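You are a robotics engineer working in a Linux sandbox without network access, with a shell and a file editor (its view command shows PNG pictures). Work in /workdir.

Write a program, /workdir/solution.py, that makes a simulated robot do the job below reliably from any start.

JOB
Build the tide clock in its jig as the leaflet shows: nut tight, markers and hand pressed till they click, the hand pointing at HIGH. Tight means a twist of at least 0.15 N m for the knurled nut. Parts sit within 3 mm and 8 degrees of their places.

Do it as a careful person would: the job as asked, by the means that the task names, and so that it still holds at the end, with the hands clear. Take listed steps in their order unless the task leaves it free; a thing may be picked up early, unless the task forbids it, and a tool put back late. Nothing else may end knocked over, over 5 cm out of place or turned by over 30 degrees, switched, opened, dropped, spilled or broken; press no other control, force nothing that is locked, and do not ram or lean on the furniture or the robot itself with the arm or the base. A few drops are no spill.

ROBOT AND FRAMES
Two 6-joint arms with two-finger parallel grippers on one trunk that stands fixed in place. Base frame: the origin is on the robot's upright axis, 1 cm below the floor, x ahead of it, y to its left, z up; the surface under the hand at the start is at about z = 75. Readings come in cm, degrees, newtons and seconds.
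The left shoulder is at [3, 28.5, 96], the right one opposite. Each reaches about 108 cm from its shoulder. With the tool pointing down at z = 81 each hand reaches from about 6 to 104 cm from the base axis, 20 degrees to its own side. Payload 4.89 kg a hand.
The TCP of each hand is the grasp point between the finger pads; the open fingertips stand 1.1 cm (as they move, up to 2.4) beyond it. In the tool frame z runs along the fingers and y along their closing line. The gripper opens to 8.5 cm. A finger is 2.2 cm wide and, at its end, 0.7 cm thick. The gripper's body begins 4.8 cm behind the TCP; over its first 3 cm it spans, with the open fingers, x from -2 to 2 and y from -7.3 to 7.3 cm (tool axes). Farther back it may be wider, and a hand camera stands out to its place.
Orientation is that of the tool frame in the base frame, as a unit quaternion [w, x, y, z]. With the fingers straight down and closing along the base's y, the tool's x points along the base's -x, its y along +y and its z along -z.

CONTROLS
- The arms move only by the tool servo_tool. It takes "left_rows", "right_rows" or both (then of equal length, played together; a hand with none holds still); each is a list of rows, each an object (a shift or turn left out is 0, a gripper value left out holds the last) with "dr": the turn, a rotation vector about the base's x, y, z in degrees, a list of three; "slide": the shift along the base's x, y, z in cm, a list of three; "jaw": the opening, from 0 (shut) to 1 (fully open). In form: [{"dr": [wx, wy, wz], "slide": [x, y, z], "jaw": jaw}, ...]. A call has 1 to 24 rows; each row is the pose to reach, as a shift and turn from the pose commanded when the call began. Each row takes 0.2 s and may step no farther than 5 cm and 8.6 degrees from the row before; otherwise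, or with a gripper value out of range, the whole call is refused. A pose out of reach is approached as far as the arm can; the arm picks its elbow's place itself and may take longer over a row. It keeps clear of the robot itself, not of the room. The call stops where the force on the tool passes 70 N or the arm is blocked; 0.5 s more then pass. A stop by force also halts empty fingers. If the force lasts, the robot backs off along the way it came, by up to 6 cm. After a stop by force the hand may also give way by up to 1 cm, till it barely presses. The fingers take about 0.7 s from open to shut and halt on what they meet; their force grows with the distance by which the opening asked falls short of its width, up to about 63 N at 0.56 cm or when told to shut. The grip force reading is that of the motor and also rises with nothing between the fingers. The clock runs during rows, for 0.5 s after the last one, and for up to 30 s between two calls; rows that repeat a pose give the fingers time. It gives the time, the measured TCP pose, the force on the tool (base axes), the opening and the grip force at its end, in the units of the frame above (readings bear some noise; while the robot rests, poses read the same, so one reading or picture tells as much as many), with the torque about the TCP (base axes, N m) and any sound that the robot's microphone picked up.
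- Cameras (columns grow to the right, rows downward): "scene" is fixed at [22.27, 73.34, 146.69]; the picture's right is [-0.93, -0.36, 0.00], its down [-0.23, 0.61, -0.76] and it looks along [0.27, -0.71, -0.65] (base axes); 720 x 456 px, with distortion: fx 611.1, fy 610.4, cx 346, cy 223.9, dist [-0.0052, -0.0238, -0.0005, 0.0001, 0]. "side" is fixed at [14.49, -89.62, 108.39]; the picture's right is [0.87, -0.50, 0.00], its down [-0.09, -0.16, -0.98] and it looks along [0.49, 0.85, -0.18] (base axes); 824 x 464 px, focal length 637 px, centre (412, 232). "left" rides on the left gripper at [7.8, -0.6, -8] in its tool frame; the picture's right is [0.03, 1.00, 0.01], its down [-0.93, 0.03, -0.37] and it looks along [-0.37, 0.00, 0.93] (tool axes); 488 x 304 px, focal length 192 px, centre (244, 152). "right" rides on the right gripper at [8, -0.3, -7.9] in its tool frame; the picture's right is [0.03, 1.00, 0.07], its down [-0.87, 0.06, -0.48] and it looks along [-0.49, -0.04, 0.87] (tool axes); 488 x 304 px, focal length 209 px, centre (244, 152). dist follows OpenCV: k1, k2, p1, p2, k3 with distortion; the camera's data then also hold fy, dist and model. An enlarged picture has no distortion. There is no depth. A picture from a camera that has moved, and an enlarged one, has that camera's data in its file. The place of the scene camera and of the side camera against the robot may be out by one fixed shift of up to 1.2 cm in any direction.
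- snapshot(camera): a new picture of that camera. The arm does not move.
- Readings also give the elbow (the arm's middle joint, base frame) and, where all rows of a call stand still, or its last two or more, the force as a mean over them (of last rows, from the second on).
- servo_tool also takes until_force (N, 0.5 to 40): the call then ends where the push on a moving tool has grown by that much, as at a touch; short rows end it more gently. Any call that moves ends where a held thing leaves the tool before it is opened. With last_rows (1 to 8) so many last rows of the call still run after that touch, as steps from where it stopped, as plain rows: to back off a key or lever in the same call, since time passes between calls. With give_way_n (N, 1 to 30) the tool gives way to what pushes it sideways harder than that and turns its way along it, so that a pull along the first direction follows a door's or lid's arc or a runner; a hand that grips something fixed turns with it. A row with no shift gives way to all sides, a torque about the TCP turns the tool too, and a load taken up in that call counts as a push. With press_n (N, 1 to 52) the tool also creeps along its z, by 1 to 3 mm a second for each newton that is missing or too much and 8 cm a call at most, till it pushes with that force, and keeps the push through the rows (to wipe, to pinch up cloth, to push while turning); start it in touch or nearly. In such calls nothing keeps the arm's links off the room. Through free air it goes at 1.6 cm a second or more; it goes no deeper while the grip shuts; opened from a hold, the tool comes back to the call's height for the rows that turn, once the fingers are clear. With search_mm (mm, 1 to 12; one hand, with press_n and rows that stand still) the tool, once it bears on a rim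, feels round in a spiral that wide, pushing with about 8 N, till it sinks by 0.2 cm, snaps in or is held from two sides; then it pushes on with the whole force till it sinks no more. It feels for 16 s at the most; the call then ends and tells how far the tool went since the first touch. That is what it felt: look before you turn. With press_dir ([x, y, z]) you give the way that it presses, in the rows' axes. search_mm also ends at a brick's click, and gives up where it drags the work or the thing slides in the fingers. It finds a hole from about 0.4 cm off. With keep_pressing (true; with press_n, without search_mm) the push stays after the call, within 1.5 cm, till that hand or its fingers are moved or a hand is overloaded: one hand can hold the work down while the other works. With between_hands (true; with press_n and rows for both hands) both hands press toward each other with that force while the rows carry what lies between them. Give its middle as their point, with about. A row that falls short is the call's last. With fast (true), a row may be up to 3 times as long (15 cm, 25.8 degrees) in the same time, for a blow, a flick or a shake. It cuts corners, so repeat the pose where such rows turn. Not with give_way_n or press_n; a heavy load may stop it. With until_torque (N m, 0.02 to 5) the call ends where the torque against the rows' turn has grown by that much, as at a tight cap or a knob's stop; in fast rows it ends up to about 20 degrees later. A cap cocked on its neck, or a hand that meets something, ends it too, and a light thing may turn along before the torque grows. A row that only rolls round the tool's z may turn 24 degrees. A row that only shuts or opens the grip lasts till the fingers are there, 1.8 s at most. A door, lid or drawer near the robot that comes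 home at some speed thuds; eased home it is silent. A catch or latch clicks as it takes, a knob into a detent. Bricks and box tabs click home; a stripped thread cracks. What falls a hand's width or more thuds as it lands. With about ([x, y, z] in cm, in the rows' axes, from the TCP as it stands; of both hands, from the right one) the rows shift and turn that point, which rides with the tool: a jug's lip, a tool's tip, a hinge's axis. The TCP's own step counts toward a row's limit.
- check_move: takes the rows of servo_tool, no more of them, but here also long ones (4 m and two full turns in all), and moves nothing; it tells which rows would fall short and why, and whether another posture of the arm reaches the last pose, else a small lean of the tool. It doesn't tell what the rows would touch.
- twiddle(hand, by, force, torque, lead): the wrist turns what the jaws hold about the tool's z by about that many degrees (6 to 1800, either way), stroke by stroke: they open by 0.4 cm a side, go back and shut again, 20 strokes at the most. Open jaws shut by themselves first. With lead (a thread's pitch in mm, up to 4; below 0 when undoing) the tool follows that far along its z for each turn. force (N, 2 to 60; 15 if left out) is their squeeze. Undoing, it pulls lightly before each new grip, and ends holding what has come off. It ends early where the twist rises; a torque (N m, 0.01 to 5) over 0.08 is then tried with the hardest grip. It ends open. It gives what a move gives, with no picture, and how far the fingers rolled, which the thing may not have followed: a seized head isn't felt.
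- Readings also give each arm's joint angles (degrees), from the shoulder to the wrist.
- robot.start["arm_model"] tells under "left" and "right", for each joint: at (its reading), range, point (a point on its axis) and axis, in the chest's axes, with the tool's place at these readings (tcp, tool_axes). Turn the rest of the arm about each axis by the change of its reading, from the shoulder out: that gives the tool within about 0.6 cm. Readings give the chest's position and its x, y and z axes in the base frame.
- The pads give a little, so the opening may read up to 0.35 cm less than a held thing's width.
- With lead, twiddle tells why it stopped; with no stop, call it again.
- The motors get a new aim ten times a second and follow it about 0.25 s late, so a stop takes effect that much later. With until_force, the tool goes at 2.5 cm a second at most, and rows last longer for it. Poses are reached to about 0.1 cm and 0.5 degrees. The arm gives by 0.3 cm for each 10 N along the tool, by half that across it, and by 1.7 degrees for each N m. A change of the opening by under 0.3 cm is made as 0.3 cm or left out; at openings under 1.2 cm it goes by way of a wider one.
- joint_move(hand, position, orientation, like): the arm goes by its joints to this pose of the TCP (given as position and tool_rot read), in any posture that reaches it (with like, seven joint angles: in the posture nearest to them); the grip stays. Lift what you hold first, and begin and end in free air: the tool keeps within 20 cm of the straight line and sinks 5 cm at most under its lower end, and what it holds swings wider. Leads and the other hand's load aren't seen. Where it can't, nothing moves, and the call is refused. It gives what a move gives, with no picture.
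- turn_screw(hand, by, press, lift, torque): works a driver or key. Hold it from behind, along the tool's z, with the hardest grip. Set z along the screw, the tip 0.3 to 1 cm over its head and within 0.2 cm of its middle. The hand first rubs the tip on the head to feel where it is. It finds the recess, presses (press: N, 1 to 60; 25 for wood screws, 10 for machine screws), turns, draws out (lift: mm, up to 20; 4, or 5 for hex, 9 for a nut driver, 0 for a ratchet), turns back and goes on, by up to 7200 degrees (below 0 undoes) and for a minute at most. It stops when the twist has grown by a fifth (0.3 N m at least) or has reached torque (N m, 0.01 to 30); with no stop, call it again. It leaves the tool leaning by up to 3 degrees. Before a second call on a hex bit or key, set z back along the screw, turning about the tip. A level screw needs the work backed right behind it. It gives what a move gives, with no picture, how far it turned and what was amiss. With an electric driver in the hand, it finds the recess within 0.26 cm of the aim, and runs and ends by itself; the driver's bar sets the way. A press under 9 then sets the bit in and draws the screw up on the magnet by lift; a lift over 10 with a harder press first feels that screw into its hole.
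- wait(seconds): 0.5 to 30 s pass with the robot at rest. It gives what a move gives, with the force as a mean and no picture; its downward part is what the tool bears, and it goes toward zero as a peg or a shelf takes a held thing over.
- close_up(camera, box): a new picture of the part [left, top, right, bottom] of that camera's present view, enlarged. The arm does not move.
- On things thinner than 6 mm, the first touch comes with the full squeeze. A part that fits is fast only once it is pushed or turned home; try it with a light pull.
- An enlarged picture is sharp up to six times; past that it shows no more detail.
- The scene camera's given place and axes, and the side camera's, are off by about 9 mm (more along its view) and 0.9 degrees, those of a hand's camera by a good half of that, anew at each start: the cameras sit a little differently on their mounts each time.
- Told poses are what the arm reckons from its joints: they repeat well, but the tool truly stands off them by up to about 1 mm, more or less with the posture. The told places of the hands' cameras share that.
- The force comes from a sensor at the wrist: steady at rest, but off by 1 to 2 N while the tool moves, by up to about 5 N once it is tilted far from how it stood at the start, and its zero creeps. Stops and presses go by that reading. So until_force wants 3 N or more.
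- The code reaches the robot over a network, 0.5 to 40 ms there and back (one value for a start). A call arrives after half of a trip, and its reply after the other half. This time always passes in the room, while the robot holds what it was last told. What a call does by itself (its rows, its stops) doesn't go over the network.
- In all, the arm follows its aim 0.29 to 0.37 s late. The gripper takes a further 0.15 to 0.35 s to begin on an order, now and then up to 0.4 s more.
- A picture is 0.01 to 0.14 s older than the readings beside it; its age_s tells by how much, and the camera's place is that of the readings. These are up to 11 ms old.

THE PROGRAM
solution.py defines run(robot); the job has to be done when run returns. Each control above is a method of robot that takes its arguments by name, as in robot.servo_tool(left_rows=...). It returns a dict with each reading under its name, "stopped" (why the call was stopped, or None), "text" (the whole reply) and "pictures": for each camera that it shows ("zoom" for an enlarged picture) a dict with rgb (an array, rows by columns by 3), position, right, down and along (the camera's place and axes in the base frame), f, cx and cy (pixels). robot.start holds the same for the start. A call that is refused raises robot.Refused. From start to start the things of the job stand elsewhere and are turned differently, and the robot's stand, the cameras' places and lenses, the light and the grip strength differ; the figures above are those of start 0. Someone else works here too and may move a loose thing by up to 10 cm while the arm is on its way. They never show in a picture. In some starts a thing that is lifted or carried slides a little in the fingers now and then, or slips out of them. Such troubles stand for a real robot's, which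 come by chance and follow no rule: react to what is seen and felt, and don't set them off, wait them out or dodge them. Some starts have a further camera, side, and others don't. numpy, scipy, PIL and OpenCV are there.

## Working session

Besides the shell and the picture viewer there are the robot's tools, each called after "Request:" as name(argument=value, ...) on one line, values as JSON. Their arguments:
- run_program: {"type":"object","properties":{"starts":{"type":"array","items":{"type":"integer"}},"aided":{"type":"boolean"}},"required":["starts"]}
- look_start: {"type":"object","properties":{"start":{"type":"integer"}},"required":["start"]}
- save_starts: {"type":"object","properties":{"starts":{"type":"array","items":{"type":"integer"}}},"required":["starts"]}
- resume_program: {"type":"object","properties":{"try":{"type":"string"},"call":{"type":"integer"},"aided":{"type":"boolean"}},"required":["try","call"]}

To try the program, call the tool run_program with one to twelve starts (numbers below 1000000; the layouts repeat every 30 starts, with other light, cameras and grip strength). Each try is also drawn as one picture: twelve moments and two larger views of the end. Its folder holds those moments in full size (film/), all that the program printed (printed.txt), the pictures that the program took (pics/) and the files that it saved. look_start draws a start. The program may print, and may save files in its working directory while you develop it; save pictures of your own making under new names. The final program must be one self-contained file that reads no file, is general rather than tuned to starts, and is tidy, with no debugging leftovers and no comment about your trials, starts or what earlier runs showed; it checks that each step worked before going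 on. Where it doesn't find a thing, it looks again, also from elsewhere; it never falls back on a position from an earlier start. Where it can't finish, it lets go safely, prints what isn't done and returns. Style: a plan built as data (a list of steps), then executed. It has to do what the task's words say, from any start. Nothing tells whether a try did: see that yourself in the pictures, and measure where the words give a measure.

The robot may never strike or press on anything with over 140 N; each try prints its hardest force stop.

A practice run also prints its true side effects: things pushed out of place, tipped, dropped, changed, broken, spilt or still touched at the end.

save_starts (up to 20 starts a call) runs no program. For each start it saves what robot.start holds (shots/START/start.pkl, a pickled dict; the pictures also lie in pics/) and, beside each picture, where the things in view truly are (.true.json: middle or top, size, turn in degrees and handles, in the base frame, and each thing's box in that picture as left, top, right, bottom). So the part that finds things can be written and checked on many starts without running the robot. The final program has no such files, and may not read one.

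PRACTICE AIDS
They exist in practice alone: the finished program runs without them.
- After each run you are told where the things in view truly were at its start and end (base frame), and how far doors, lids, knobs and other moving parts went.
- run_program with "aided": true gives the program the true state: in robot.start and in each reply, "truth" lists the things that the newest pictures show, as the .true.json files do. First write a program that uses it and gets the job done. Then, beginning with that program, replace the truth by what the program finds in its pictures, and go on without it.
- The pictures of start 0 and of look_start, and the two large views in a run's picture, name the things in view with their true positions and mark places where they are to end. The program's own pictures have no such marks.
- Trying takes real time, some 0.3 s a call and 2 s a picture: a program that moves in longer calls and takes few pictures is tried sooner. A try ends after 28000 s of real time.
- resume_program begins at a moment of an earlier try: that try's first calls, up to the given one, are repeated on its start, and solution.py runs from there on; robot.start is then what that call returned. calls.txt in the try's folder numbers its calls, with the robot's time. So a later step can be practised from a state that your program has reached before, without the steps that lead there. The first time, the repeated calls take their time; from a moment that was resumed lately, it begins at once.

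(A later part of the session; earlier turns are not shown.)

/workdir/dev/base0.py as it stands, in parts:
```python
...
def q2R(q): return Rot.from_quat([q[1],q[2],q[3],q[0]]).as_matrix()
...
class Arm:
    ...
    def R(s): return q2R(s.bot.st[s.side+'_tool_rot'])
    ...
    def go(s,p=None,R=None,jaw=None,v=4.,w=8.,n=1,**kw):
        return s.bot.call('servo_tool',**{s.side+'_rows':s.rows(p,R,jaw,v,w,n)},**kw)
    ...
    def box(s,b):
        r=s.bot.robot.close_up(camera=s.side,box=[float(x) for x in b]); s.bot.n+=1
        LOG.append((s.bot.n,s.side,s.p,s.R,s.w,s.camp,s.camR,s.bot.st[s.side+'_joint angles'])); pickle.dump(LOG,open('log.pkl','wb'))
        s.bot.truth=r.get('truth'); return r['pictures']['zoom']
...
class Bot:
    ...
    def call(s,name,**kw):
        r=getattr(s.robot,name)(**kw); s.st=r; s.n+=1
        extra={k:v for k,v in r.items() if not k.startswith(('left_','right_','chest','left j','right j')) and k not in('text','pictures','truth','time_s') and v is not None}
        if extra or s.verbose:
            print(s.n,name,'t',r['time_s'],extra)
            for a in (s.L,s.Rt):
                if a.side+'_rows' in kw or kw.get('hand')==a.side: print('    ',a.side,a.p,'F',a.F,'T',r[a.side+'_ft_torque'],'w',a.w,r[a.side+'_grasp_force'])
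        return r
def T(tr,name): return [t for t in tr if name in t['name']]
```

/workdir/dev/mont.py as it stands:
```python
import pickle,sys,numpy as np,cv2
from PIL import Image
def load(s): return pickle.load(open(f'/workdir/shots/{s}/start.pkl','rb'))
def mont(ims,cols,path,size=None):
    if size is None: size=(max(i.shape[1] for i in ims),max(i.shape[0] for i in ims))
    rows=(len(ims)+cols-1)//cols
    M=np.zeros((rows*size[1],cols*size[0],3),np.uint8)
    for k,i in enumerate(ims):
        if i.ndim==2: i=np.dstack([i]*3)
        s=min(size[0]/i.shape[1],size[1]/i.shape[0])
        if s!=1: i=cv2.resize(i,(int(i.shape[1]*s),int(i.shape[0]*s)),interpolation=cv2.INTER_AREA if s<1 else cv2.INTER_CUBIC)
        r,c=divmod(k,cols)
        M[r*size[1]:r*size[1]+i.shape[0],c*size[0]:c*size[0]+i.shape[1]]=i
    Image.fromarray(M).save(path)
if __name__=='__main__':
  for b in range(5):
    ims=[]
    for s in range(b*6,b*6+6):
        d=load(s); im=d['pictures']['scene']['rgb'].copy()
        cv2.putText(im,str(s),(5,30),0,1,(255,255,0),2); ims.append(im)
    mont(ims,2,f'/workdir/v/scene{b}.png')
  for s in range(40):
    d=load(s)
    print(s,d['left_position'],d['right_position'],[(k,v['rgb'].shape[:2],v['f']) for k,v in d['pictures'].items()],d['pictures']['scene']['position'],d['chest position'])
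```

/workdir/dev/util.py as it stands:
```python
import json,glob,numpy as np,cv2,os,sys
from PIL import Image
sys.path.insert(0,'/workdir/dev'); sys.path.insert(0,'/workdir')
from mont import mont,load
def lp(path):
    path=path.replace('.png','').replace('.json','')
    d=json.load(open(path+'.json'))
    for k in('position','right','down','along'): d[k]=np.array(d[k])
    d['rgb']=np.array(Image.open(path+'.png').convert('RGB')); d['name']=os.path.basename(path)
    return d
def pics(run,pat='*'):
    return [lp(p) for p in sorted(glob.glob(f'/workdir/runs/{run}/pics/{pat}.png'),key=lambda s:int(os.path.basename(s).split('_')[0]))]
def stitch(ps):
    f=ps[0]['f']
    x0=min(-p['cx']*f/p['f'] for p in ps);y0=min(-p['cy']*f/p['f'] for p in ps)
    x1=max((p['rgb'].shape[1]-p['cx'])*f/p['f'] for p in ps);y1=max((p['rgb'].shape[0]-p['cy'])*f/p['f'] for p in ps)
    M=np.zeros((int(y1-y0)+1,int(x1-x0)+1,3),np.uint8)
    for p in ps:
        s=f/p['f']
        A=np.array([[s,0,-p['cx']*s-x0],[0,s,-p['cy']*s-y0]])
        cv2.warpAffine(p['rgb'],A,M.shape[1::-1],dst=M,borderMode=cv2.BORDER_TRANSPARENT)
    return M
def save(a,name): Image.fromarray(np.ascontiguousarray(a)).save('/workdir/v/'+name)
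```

Request:
run_program(starts=[0], aided=true)

```text
start 0: the program ran to its end; ended at 133 s after 119 calls; force stops 0; side effects: none; picture: runs/004_start0/film.png
truly, at the start (base frame, cm): clock movement middle [39.4, 19.2, 77.3], turned 13.0 degrees; tide dial middle [58.3, 31.4, 79.7], turned -14.0 degrees; dial washer middle [55.5, -9.3, 76.4], turned -176.0 degrees; sea glass marker middle [58.5, -22.4, 76.7], turned -84.0 degrees; sea glass marker middle [51.9, -21.8, 76.2], turned 117.0 degrees; sea glass marker middle [64.5, -29.4, 75.8], turned -3.0 degrees; sea glass marker middle [64.3, -14.8, 76.7], turned -51.0 degrees; sea glass marker middle [68.7, -15.6, 76.7], turned -166.0 degrees; sea glass marker middle [69.1, -4.2, 75.8], turned 69.0 degrees; sea glass marker middle [56.2, -15.4, 76.2], turned 2.0 degrees; sea glass marker middle [67.2, -24.0, 76.7], turned -150.0 degrees; sea glass marker middle [69.4, -11.4, 76.7], turned 20.0 degrees; sea glass marker middle [68.0, -19.8, 76.7], turned -25.0 degrees; sea glass marker middle [60.7, -9.9, 76.7], turned -138.0 degrees; sea glass marker middle [63.6, -19.0, 76.7], turned 121.0 degrees; knurled nut middle [41.9, -2.0, 75.4], turned 170.0 degrees
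truly, at the end (base frame, cm): clock movement middle [39.4, 19.2, 77.3], turned 13.0 degrees; tide dial middle [58.3, 31.4, 79.7], turned -14.0 degrees; dial washer middle [55.5, -9.3, 76.4], turned -176.0 degrees; sea glass marker middle [58.5, -22.4, 76.7], turned -84.0 degrees; sea glass marker middle [51.9, -21.8, 76.2], turned 117.0 degrees; sea glass marker middle [64.5, -29.4, 75.8], turned -3.0 degrees; sea glass marker middle [64.3, -14.8, 76.7], turned -51.0 degrees; sea glass marker middle [68.7, -15.6, 76.7], turned -166.0 degrees; sea glass marker middle [69.1, -4.2, 75.8], turned 69.0 degrees; sea glass marker middle [56.2, -15.4, 76.2], turned 2.0 degrees; sea glass marker middle [67.2, -24.0, 76.7], turned -150.0 degrees; sea glass marker middle [69.4, -11.4, 76.7], turned 20.0 degrees; sea glass marker middle [68.0, -19.8, 76.7], turned -25.0 degrees; sea glass marker middle [60.7, -9.9, 76.7], turned -138.0 degrees; sea glass marker middle [63.6, -19.0, 76.7], turned 121.0 degrees; knurled nut middle [41.9, -2.0, 75.4], turned 170.0 degrees
3 dial 0 10
5 dial 80 10
7 dial 160 10
9 dial 80 45
11 dial 0 -20
13 dial -80 10
15 dial -60 45
17 dial 0 45
22 jig 0 10
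27 jig 60 -15
32 jig -60 -15
37 jig 0 -30
39 mov 0 10
40 servo_tool t 38.6 {'left hand out of reach, approached as far as the arm can': "row 6 (row 6: the arm would meet the robot's body; short by 0.3 cm and 2.0 degrees)"}
     left [34.1  19.94 86.06] F [ 1.1 -1.3 -1.2] T [0.14, -0.04, 0.12] w 8.5 0.0
41 mov 0 -35
42 servo_tool t 39.5 {'left hand out of reach, approached as far as the arm can': "row 1 (row 1: the arm would meet the robot's body; short by 0.7 cm and 7.0 degrees)"}
     left [34.12 19.94 86.04] F [ 1.1 -1.3 -1.1] T [0.17, -0.01, 0.12] w 8.5 0.1
43 mov -80 -35
46 rack 0 10
48 rack -80 10
50 rack -150 10
52 rack -70 45
54 rack 0 -20
56 rack 80 10
58 rack 60 45
59 servo_tool t 62.3 {'right hand out of reach, approached as far as the arm can': 'row 4 (row 4: joint 3 at its end (1 is at the shoulder); short by 1.6 cm and 8.0 degrees)'}
     right [68.69 -8.03 89.32] F [-2.   1.2  1.8] T [-0.03, -0.33, 0.17] w 8.5 0.1
60 rack 0 45
62 washer 0 20
64 washer 0 -35
66 washer 80 -35
68 nut 0 20
70 nut 0 -35
72 nut 80 -35
74 hand 0 20
76 hand 0 -35
78 hand 80 -35
80 mk 0 20
82 mk 0 -35
84 mk 80 -35
86 mk2 0 20
88 mk2 0 -35
90 mk2 80 -35
92 mk3 0 20
94 mk3 0 -35
96 mk3 80 -35
103 grip 0 8.5 [ 50.05 -12.   100.02] 8.5
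106 grip 0 2.5 [ 50.05 -11.99 100.01] 2.5
109 grip 0 0 [ 50.05 -11.99 100.01] 0.0
113 grip 90 8.5 [ 49.98 -11.94 100.01] 8.5
116 grip 90 2.5 [ 49.98 -11.94 100.01] 2.54
119 grip 90 0 [ 49.98 -11.94 100.01] 0.0
```

```bash
cd /workdir; ls runs runs/*4_start0
```

```text
runs:
003_start0
004_start0

runs/004_start0:
calls.txt
film
film.png
log.pkl
pics
printed.txt
solution.py
```

```bash
cd /workdir; cat > dev/m.py <<'E'
import sys;sys.path.insert(0,'/workdir/dev')
from util import *
run=glob.glob(f'/workdir/runs/{int(sys.argv[1]):03d}_*')[0]
ims=[]
for a in sys.argv[3:]:
    rng=range(int(a.split('-')[0]),int(a.split('-')[-1])+1)
    for n in rng:
        for f in glob.glob(f'{run}/pics/{n:03d}_*.png'):
            im=np.array(Image.open(f).convert('RGB'))[::-1,::-1].copy()
            cv2.putText(im,str(n),(3,18),0,.6,(255,255,0),2); ims.append(im)
mont(ims,int(sys.argv[2]),'/workdir/v/m.png',size=(488,304))
E
python3 dev/m.py 4 4 102 105 108 103 112 115 118 109 113 116 119 39 41 3 44 46; cp v/m.png v/m1.png;  python3 dev/m.py 4 3 62-96
```

```text
(no output)
```

View /workdir/v/m1.png

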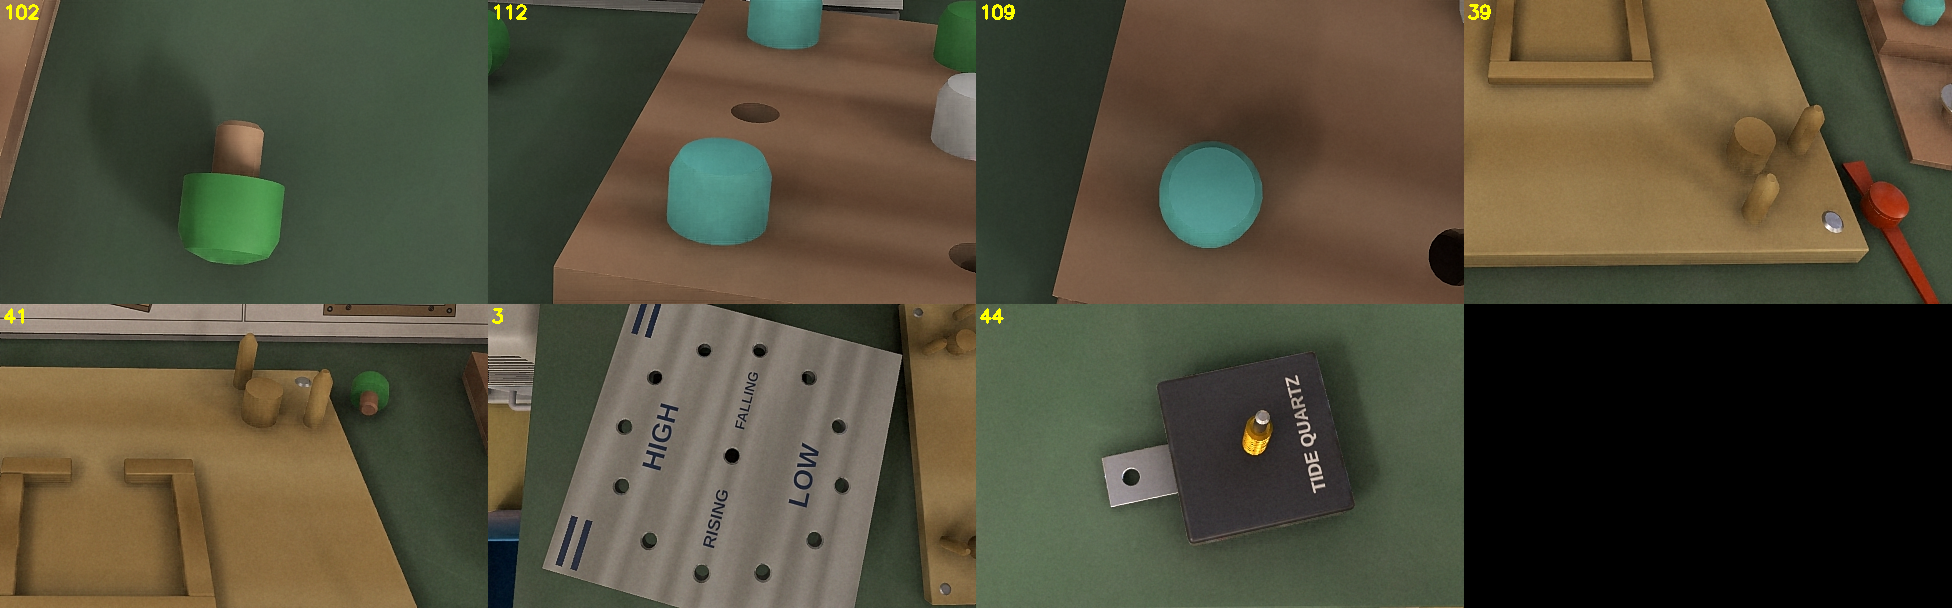

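View /workdir/v/m.png

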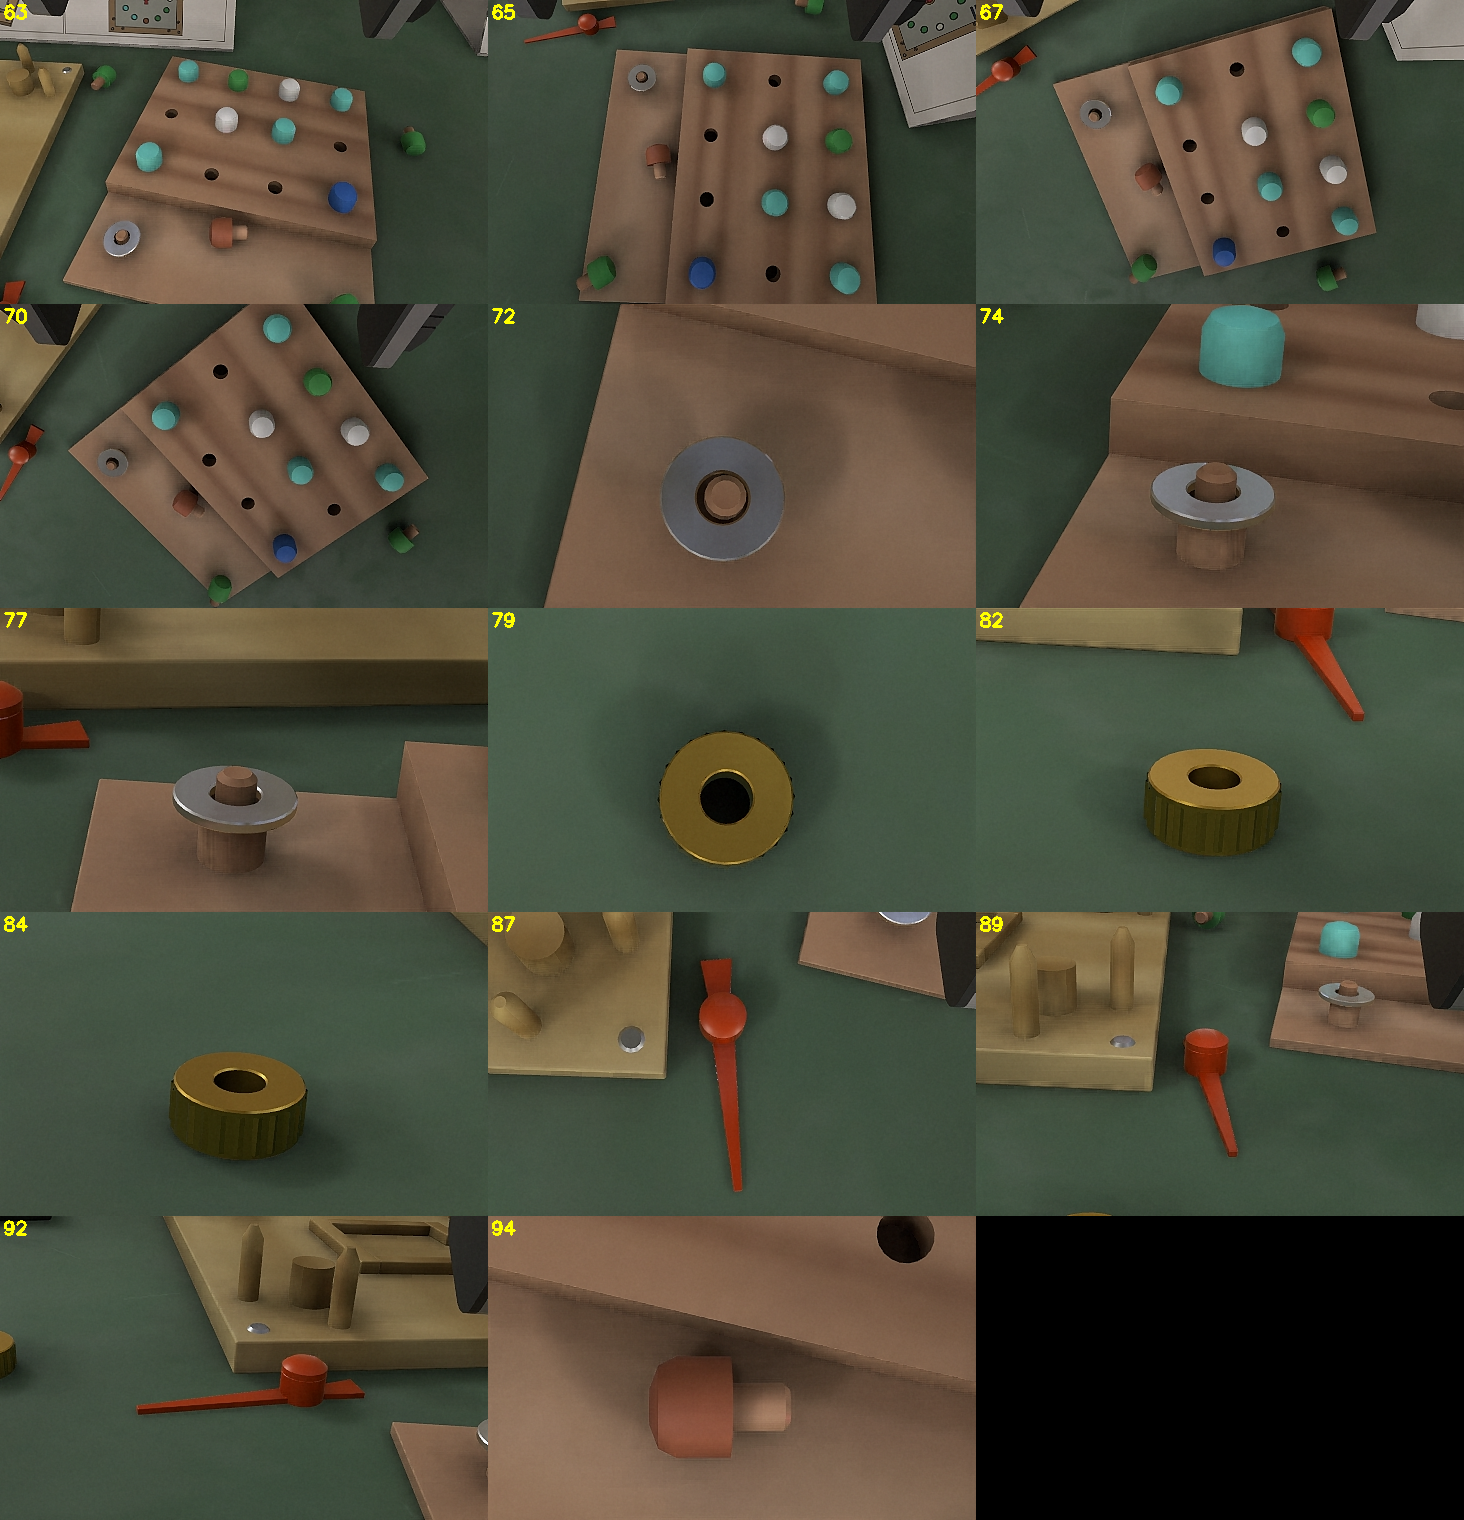

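```bash
cd /workdir; cat > dev/m.py <<'E'
import sys;sys.path.insert(0,'/workdir/dev')
from util import *
run=glob.glob(f'/workdir/runs/{int(sys.argv[1]):03d}_*')[0]
fs=[f for f in sorted(glob.glob(f'{run}/pics/*.png'),key=lambda s:int(os.path.basename(s).split('_')[0])) if '/000_' not in f]
ims=[]
for a in sys.argv[3:]:
    for n in range(int(a.split(':')[0]),int(a.split(':')[-1])+1):
        if n>=len(fs): break
        im=np.array(Image.open(fs[n]).convert('RGB'))
        if im.shape[1]==488: im=im[::-1,::-1].copy()
        cv2.putText(im,str(n%len(fs)),(3,18),0,.6,(255,255,0),2); ims.append(im)
print(len(fs))
c=int(sys.argv[2]); w=min(488,1600//c)
mont(ims,c,'/workdir/v/m.png',size=(w,w*304//488))
E
python3 dev/m.py 4 3 -12 -10 -8 -6 -4 -2 -11 -9 -7 -5 -3 -1; cat runs/004_start0/calls.txt | tail -22
```

```text
65
98 117.8 s servo_tool
99 119.7 s servo_tool
100 120.7 s servo_tool
101 121.5 s servo_tool
102 121.5 s close_up
103 121.5 s close_up
104 123.3 s servo_tool
105 123.3 s close_up
106 123.4 s close_up
107 124.6 s servo_tool
108 124.6 s close_up
109 124.6 s close_up
110 127.8 s servo_tool
111 129.6 s servo_tool
112 129.7 s close_up
113 129.7 s close_up
114 131.3 s servo_tool
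115 131.3 s close_up
116 131.3 s close_up
117 132.7 s servo_tool
118 132.8 s close_up
119 132.8 s close_up
```

View /workdir/v/m.png

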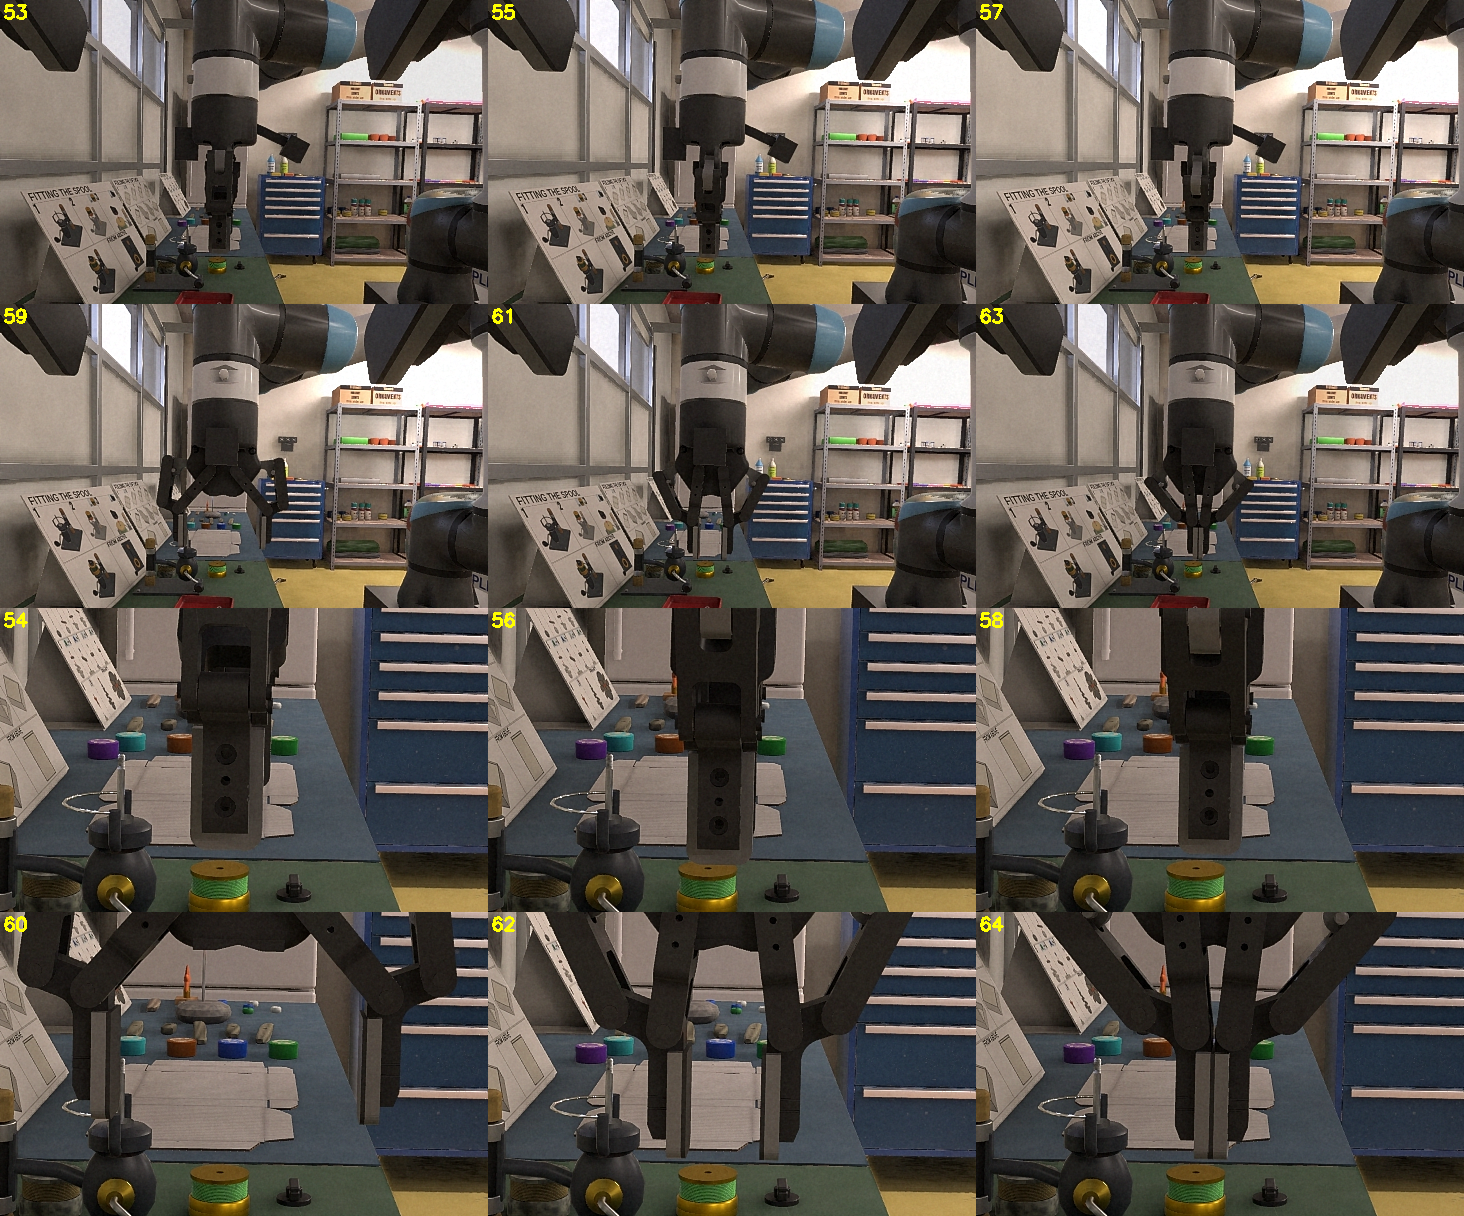

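```bash
cd /workdir; cat > dev/e2.py <<'E'
def run(robot):
    b=Bot(robot);L,R=b.L,b.Rt
    R.go([45,-22,125]);L.go([45,16,125]);b.call('wait',seconds=.5)
    for A in (L,R):
        A.box([0,0,488,304])
        for y in (0,105):
            for x in (60,236): A.box([x,y,x+192,y+119.6])
E
cat dev/base0.py dev/e2.py > solution.py; python3 - <<'E'
import sys;sys.path.insert(0,'dev')
from util import *
from base0 import *
o=[]
for s in range(40):
    d=load(s)
    for a in('left','right'):
        p=d['pictures'][a];R=q2R(d[a+'_tool_rot']);al=R.T@p['along'];r=R.T@p['right']
        o.append([*(R.T@(p['position']-d[a+'_position'])),np.degrees(np.arctan2(-al[0],al[2])),np.degrees(np.arcsin(al[1])),np.degrees(np.arcsin(r[0])),p['f']])
o=np.array(o);print(o.min(0).round(2),o.max(0).round(2),o.mean(0).round(2))
E
```

```text
[  7.34  -0.74  -8.24  20.82  -4.14  -5.64 181.3 ] [  8.65   0.62  -7.23  30.34   4.05   6.06 228.9 ] [ 8.0000e+00 -1.1000e-01 -7.7800e+00  2.5270e+01 -1.2000e-01  4.8000e-01
  2.0273e+02]
```

Request:
run_program(starts=[0,1,2])

```text
start 0: the program ran to its end; ended at 6 s after 13 calls; force stops 0; side effects: none; picture: runs/005_start0/film.png
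truly, at the start (base frame, cm): clock movement middle [39.4, 19.2, 77.3], turned 13.0 degrees; tide dial middle [58.3, 31.4, 79.7], turned -14.0 degrees; dial washer middle [55.5, -9.3, 76.4], turned -176.0 degrees; sea glass marker middle [58.5, -22.4, 76.7], turned -84.0 degrees; sea glass marker middle [51.9, -21.8, 76.2], turned 117.0 degrees; sea glass marker middle [64.5, -29.4, 75.8], turned -3.0 degrees; sea glass marker middle [64.3, -14.8, 76.7], turned -51.0 degrees; sea glass marker middle [68.7, -15.6, 76.7], turned -166.0 degrees; sea glass marker middle [69.1, -4.2, 75.8], turned 69.0 degrees; sea glass marker middle [56.2, -15.4, 76.2], turned 2.0 degrees; sea glass marker middle [67.2, -24.0, 76.7], turned -150.0 degrees; sea glass marker middle [69.4, -11.4, 76.7], turned 20.0 degrees; sea glass marker middle [68.0, -19.8, 76.7], turned -25.0 degrees; sea glass marker middle [60.7, -9.9, 76.7], turned -138.0 degrees; sea glass marker middle [63.6, -19.0, 76.7], turned 121.0 degrees; knurled nut middle [41.9, -2.0, 75.4], turned 170.0 degrees
truly, at the end (base frame, cm): clock movement middle [39.4, 19.2, 77.3], turned 13.0 degrees; tide dial middle [58.3, 31.4, 79.7], turned -14.0 degrees; dial washer middle [55.5, -9.3, 76.4], turned -176.0 degrees; sea glass marker middle [58.5, -22.4, 76.7], turned -84.0 degrees; sea glass marker middle [51.9, -21.8, 76.2], turned 117.0 degrees; sea glass marker middle [64.5, -29.4, 75.8], turned -3.0 degrees; sea glass marker middle [64.3, -14.8, 76.7], turned -51.0 degrees; sea glass marker middle [68.7, -15.6, 76.7], turned -166.0 degrees; sea glass marker middle [69.1, -4.2, 75.8], turned 69.0 degrees; sea glass marker middle [56.2, -15.4, 76.2], turned 2.0 degrees; sea glass marker middle [67.2, -24.0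, 76.7], turned -150.0 degrees; sea glass marker middle [69.4, -11.4, 76.7], turned 20.0 degrees; sea glass marker middle [68.0, -19.8, 76.7], turned -25.0 degrees; sea glass marker middle [60.7, -9.9, 76.7], turned -138.0 degrees; sea glass marker middle [63.6, -19.0, 76.7], turned 121.0 degrees; knurled nut middle [41.9, -2.0, 75.4], turned 170.0 degrees

start 1: the program ran to its end; ended at 5 s after 13 calls; force stops 0; side effects: none; picture: runs/005_start1/film.png
truly, at the start (base frame, cm): clock movement middle [43.2, 17.7, 77.5], turned 84.0 degrees; tide dial middle [64.6, 22.9, 79.9], turned 15.0 degrees; dial washer middle [47.6, -17.5, 76.5], turned -27.0 degrees; sea glass marker middle [58.2, -18.5, 76.8], turned 119.0 degrees; sea glass marker middle [53.3, -17.8, 76.8], turned -180.0 degrees; sea glass marker middle [73.5, -36.8, 75.8], turned 80.0 degrees; sea glass marker middle [56.9, -40.6, 75.8], turned -168.0 degrees; sea glass marker middle [71.0, -25.7, 75.8], turned -71.0 degrees; sea glass marker middle [56.9, -27.8, 76.8], turned 133.0 degrees; sea glass marker middle [62.5, -23.8, 76.8], turned 156.0 degrees; sea glass marker middle [57.6, -23.1, 76.8], turned 77.0 degrees; sea glass marker middle [73.3, -9.3, 75.8], turned -31.0 degrees; sea glass marker middle [52.7, -22.5, 76.8], turned -9.0 degrees; sea glass marker middle [52.0, -27.1, 76.8], turned -129.0 degrees; sea glass marker middle [83.4, -30.7, 75.8], turned 43.0 degrees; knurled nut middle [47.3, -21.2, 75.8], turned -8.0 degrees
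truly, at the end (base frame, cm): clock movement middle [43.2, 17.7, 77.5], turned 84.0 degrees; tide dial middle [64.6, 22.9, 79.9], turned 15.0 degrees; dial washer middle [47.6, -17.5, 76.5], turned -27.0 degrees; sea glass marker middle [58.2, -18.5, 76.8], turned 119.0 degrees; sea glass marker middle [53.3, -17.8, 76.8], turned -180.0 degrees; sea glass marker middle [73.5, -36.8, 75.8], turned 80.0 degrees; sea glass marker middle [56.9, -40.6, 75.8], turned -168.0 degrees; sea glass marker middle [71.0, -25.7, 75.8], turned -71.0 degrees; sea glass marker middle [56.9, -27.8, 76.8], turned 133.0 degrees; sea glass marker middle [62.5, -23.8, 76.8], turned 156.0 degrees; sea glass marker middle [57.6, -23.1, 76.8], turned 77.0 degrees; sea glass marker middle [73.3, -9.3, 75.8], turned -31.0 degrees; sea glass marker middle [52.7, -22.5, 76.8], turned -9.0 degrees; sea glass marker middle [52.0, -27.1, 76.8], turned -129.0 degrees; sea glass marker middle [83.4, -30.7, 75.8], turned 43.0 degrees; knurled nut middle [47.3, -21.2, 75.8], turned -8.0 degrees

start 2: the program ran to its end; ended at 6 s after 13 calls; force stops 0; side effects: none; picture: runs/005_start2/film.png
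truly, at the start (base frame, cm): clock movement middle [28.0, 33.6, 76.1], turned 88.0 degrees; tide dial middle [48.5, 38.8, 78.5], turned -50.0 degrees; dial washer middle [43.1, -3.9, 75.1], turned 165.0 degrees; sea glass marker middle [57.9, -13.9, 75.4], turned -25.0 degrees; sea glass marker middle [44.0, -0.2, 74.4], turned 23.0 degrees; sea glass marker middle [69.0, -14.4, 74.4], turned -94.0 degrees; sea glass marker middle [53.0, -13.6, 75.4], turned -102.0 degrees; sea glass marker middle [47.8, -17.8, 75.4], turned -155.0 degrees; sea glass marker middle [63.0, 4.3, 74.4], turned 38.0 degrees; sea glass marker middle [48.5, -8.5, 75.4], turned -18.0 degrees; sea glass marker middle [48.1, -13.2, 75.4], turned -90.0 degrees; sea glass marker middle [53.7, -4.2, 75.4], turned 128.0 degrees; sea glass marker middle [64.2, -5.9, 74.4], turned -6.0 degrees; sea glass marker middle [53.3, -8.9, 75.4], turned 49.0 degrees; sea glass marker middle [63.1, -23.7, 74.4], turned 12.0 degrees; knurled nut middle [32.2, -0.6, 74.0], turned 74.0 degrees
truly, at the end (base frame, cm): clock movement middle [28.0, 33.6, 76.1], turned 88.0 degrees; tide dial middle [48.5, 38.8, 78.5], turned -50.0 degrees; dial washer middle [43.1, -3.9, 75.1], turned 165.0 degrees; sea glass marker middle [57.9, -13.9, 75.4], turned -25.0 degrees; sea glass marker middle [44.0, -0.2, 74.4], turned 23.0 degrees; sea glass marker middle [69.0, -14.4, 74.4], turned -94.0 degrees; sea glass marker middle [53.0, -13.6, 75.4], turned -102.0 degrees; sea glass marker middle [47.8, -17.8, 75.4], turned -155.0 degrees; sea glass marker middle [63.0, 4.3, 74.4], turned 38.0 degrees; sea glass marker middle [48.5, -8.5, 75.4], turned -18.0 degrees; sea glass marker middle [48.1, -13.2, 75.4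], turned -90.0 degrees; sea glass marker middle [53.7, -4.2, 75.4], turned 128.0 degrees; sea glass marker middle [64.2, -5.9, 74.4], turned -6.0 degrees; sea glass marker middle [53.3, -8.9, 75.4], turned 49.0 degrees; sea glass marker middle [63.1, -23.7, 74.4], turned 12.0 degrees; knurled nut middle [32.2, -0.6, 74.0], turned 74.0 degrees
```

```bash
cd /workdir; python3 dev/m.py 6 3 0:9
```

```text
Traceback (most recent call last):
  File "/workdir/dev/m.py", line 3, in <module>
    run=glob.glob(f'/workdir/runs/{int(sys.argv[1]):03d}_*')[0]
        ~~~~~~~~~~~~~~~~~~~~~~~~~~~~~~~~~~~~~~~~~~~~~~~~~~~~^^^
IndexError: list index out of range
```

View /workdir/v/m.png

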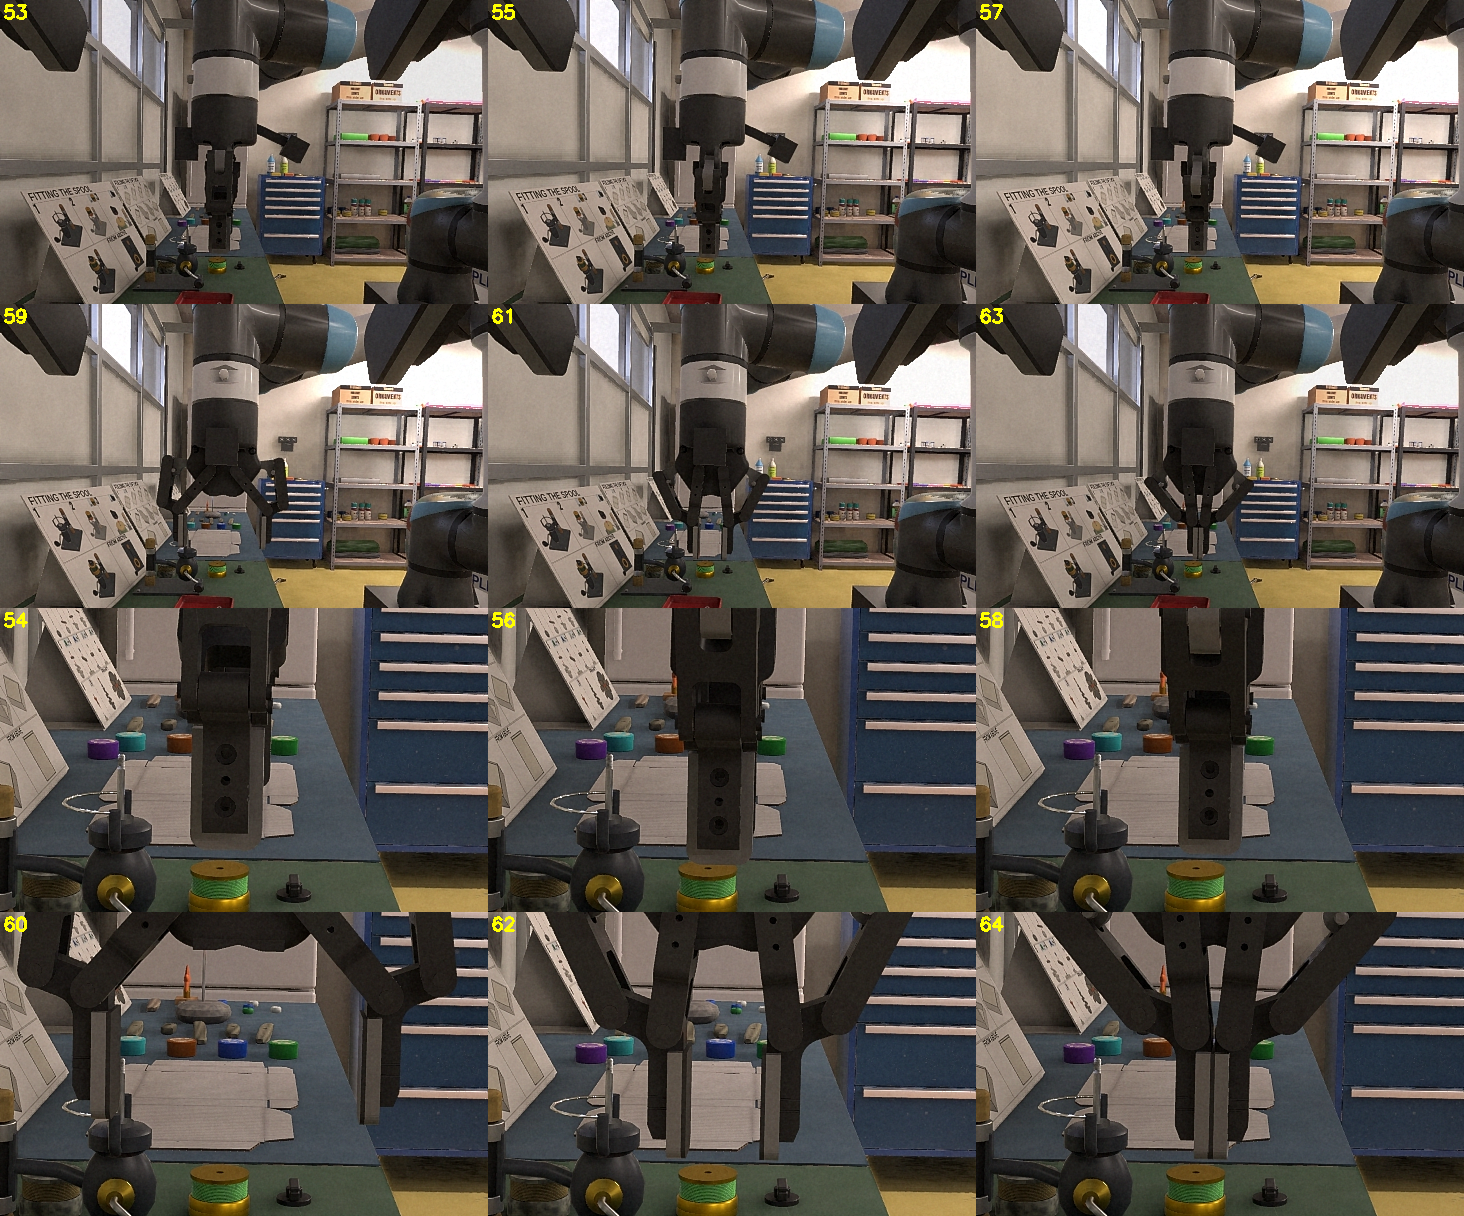

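```bash
cd /workdir; sed -i "s|^run=.*|a=sys.argv[1].split('.');run=glob.glob(f'/workdir/runs/{int(a[0]):03d}_'+(f'start{a[1]}' if len(a)>1 else '*'))[0]|" dev/m.py; python3 dev/m.py 5.1 3 0 4 3 5 2 1 9 8 7
```

```text
10
```

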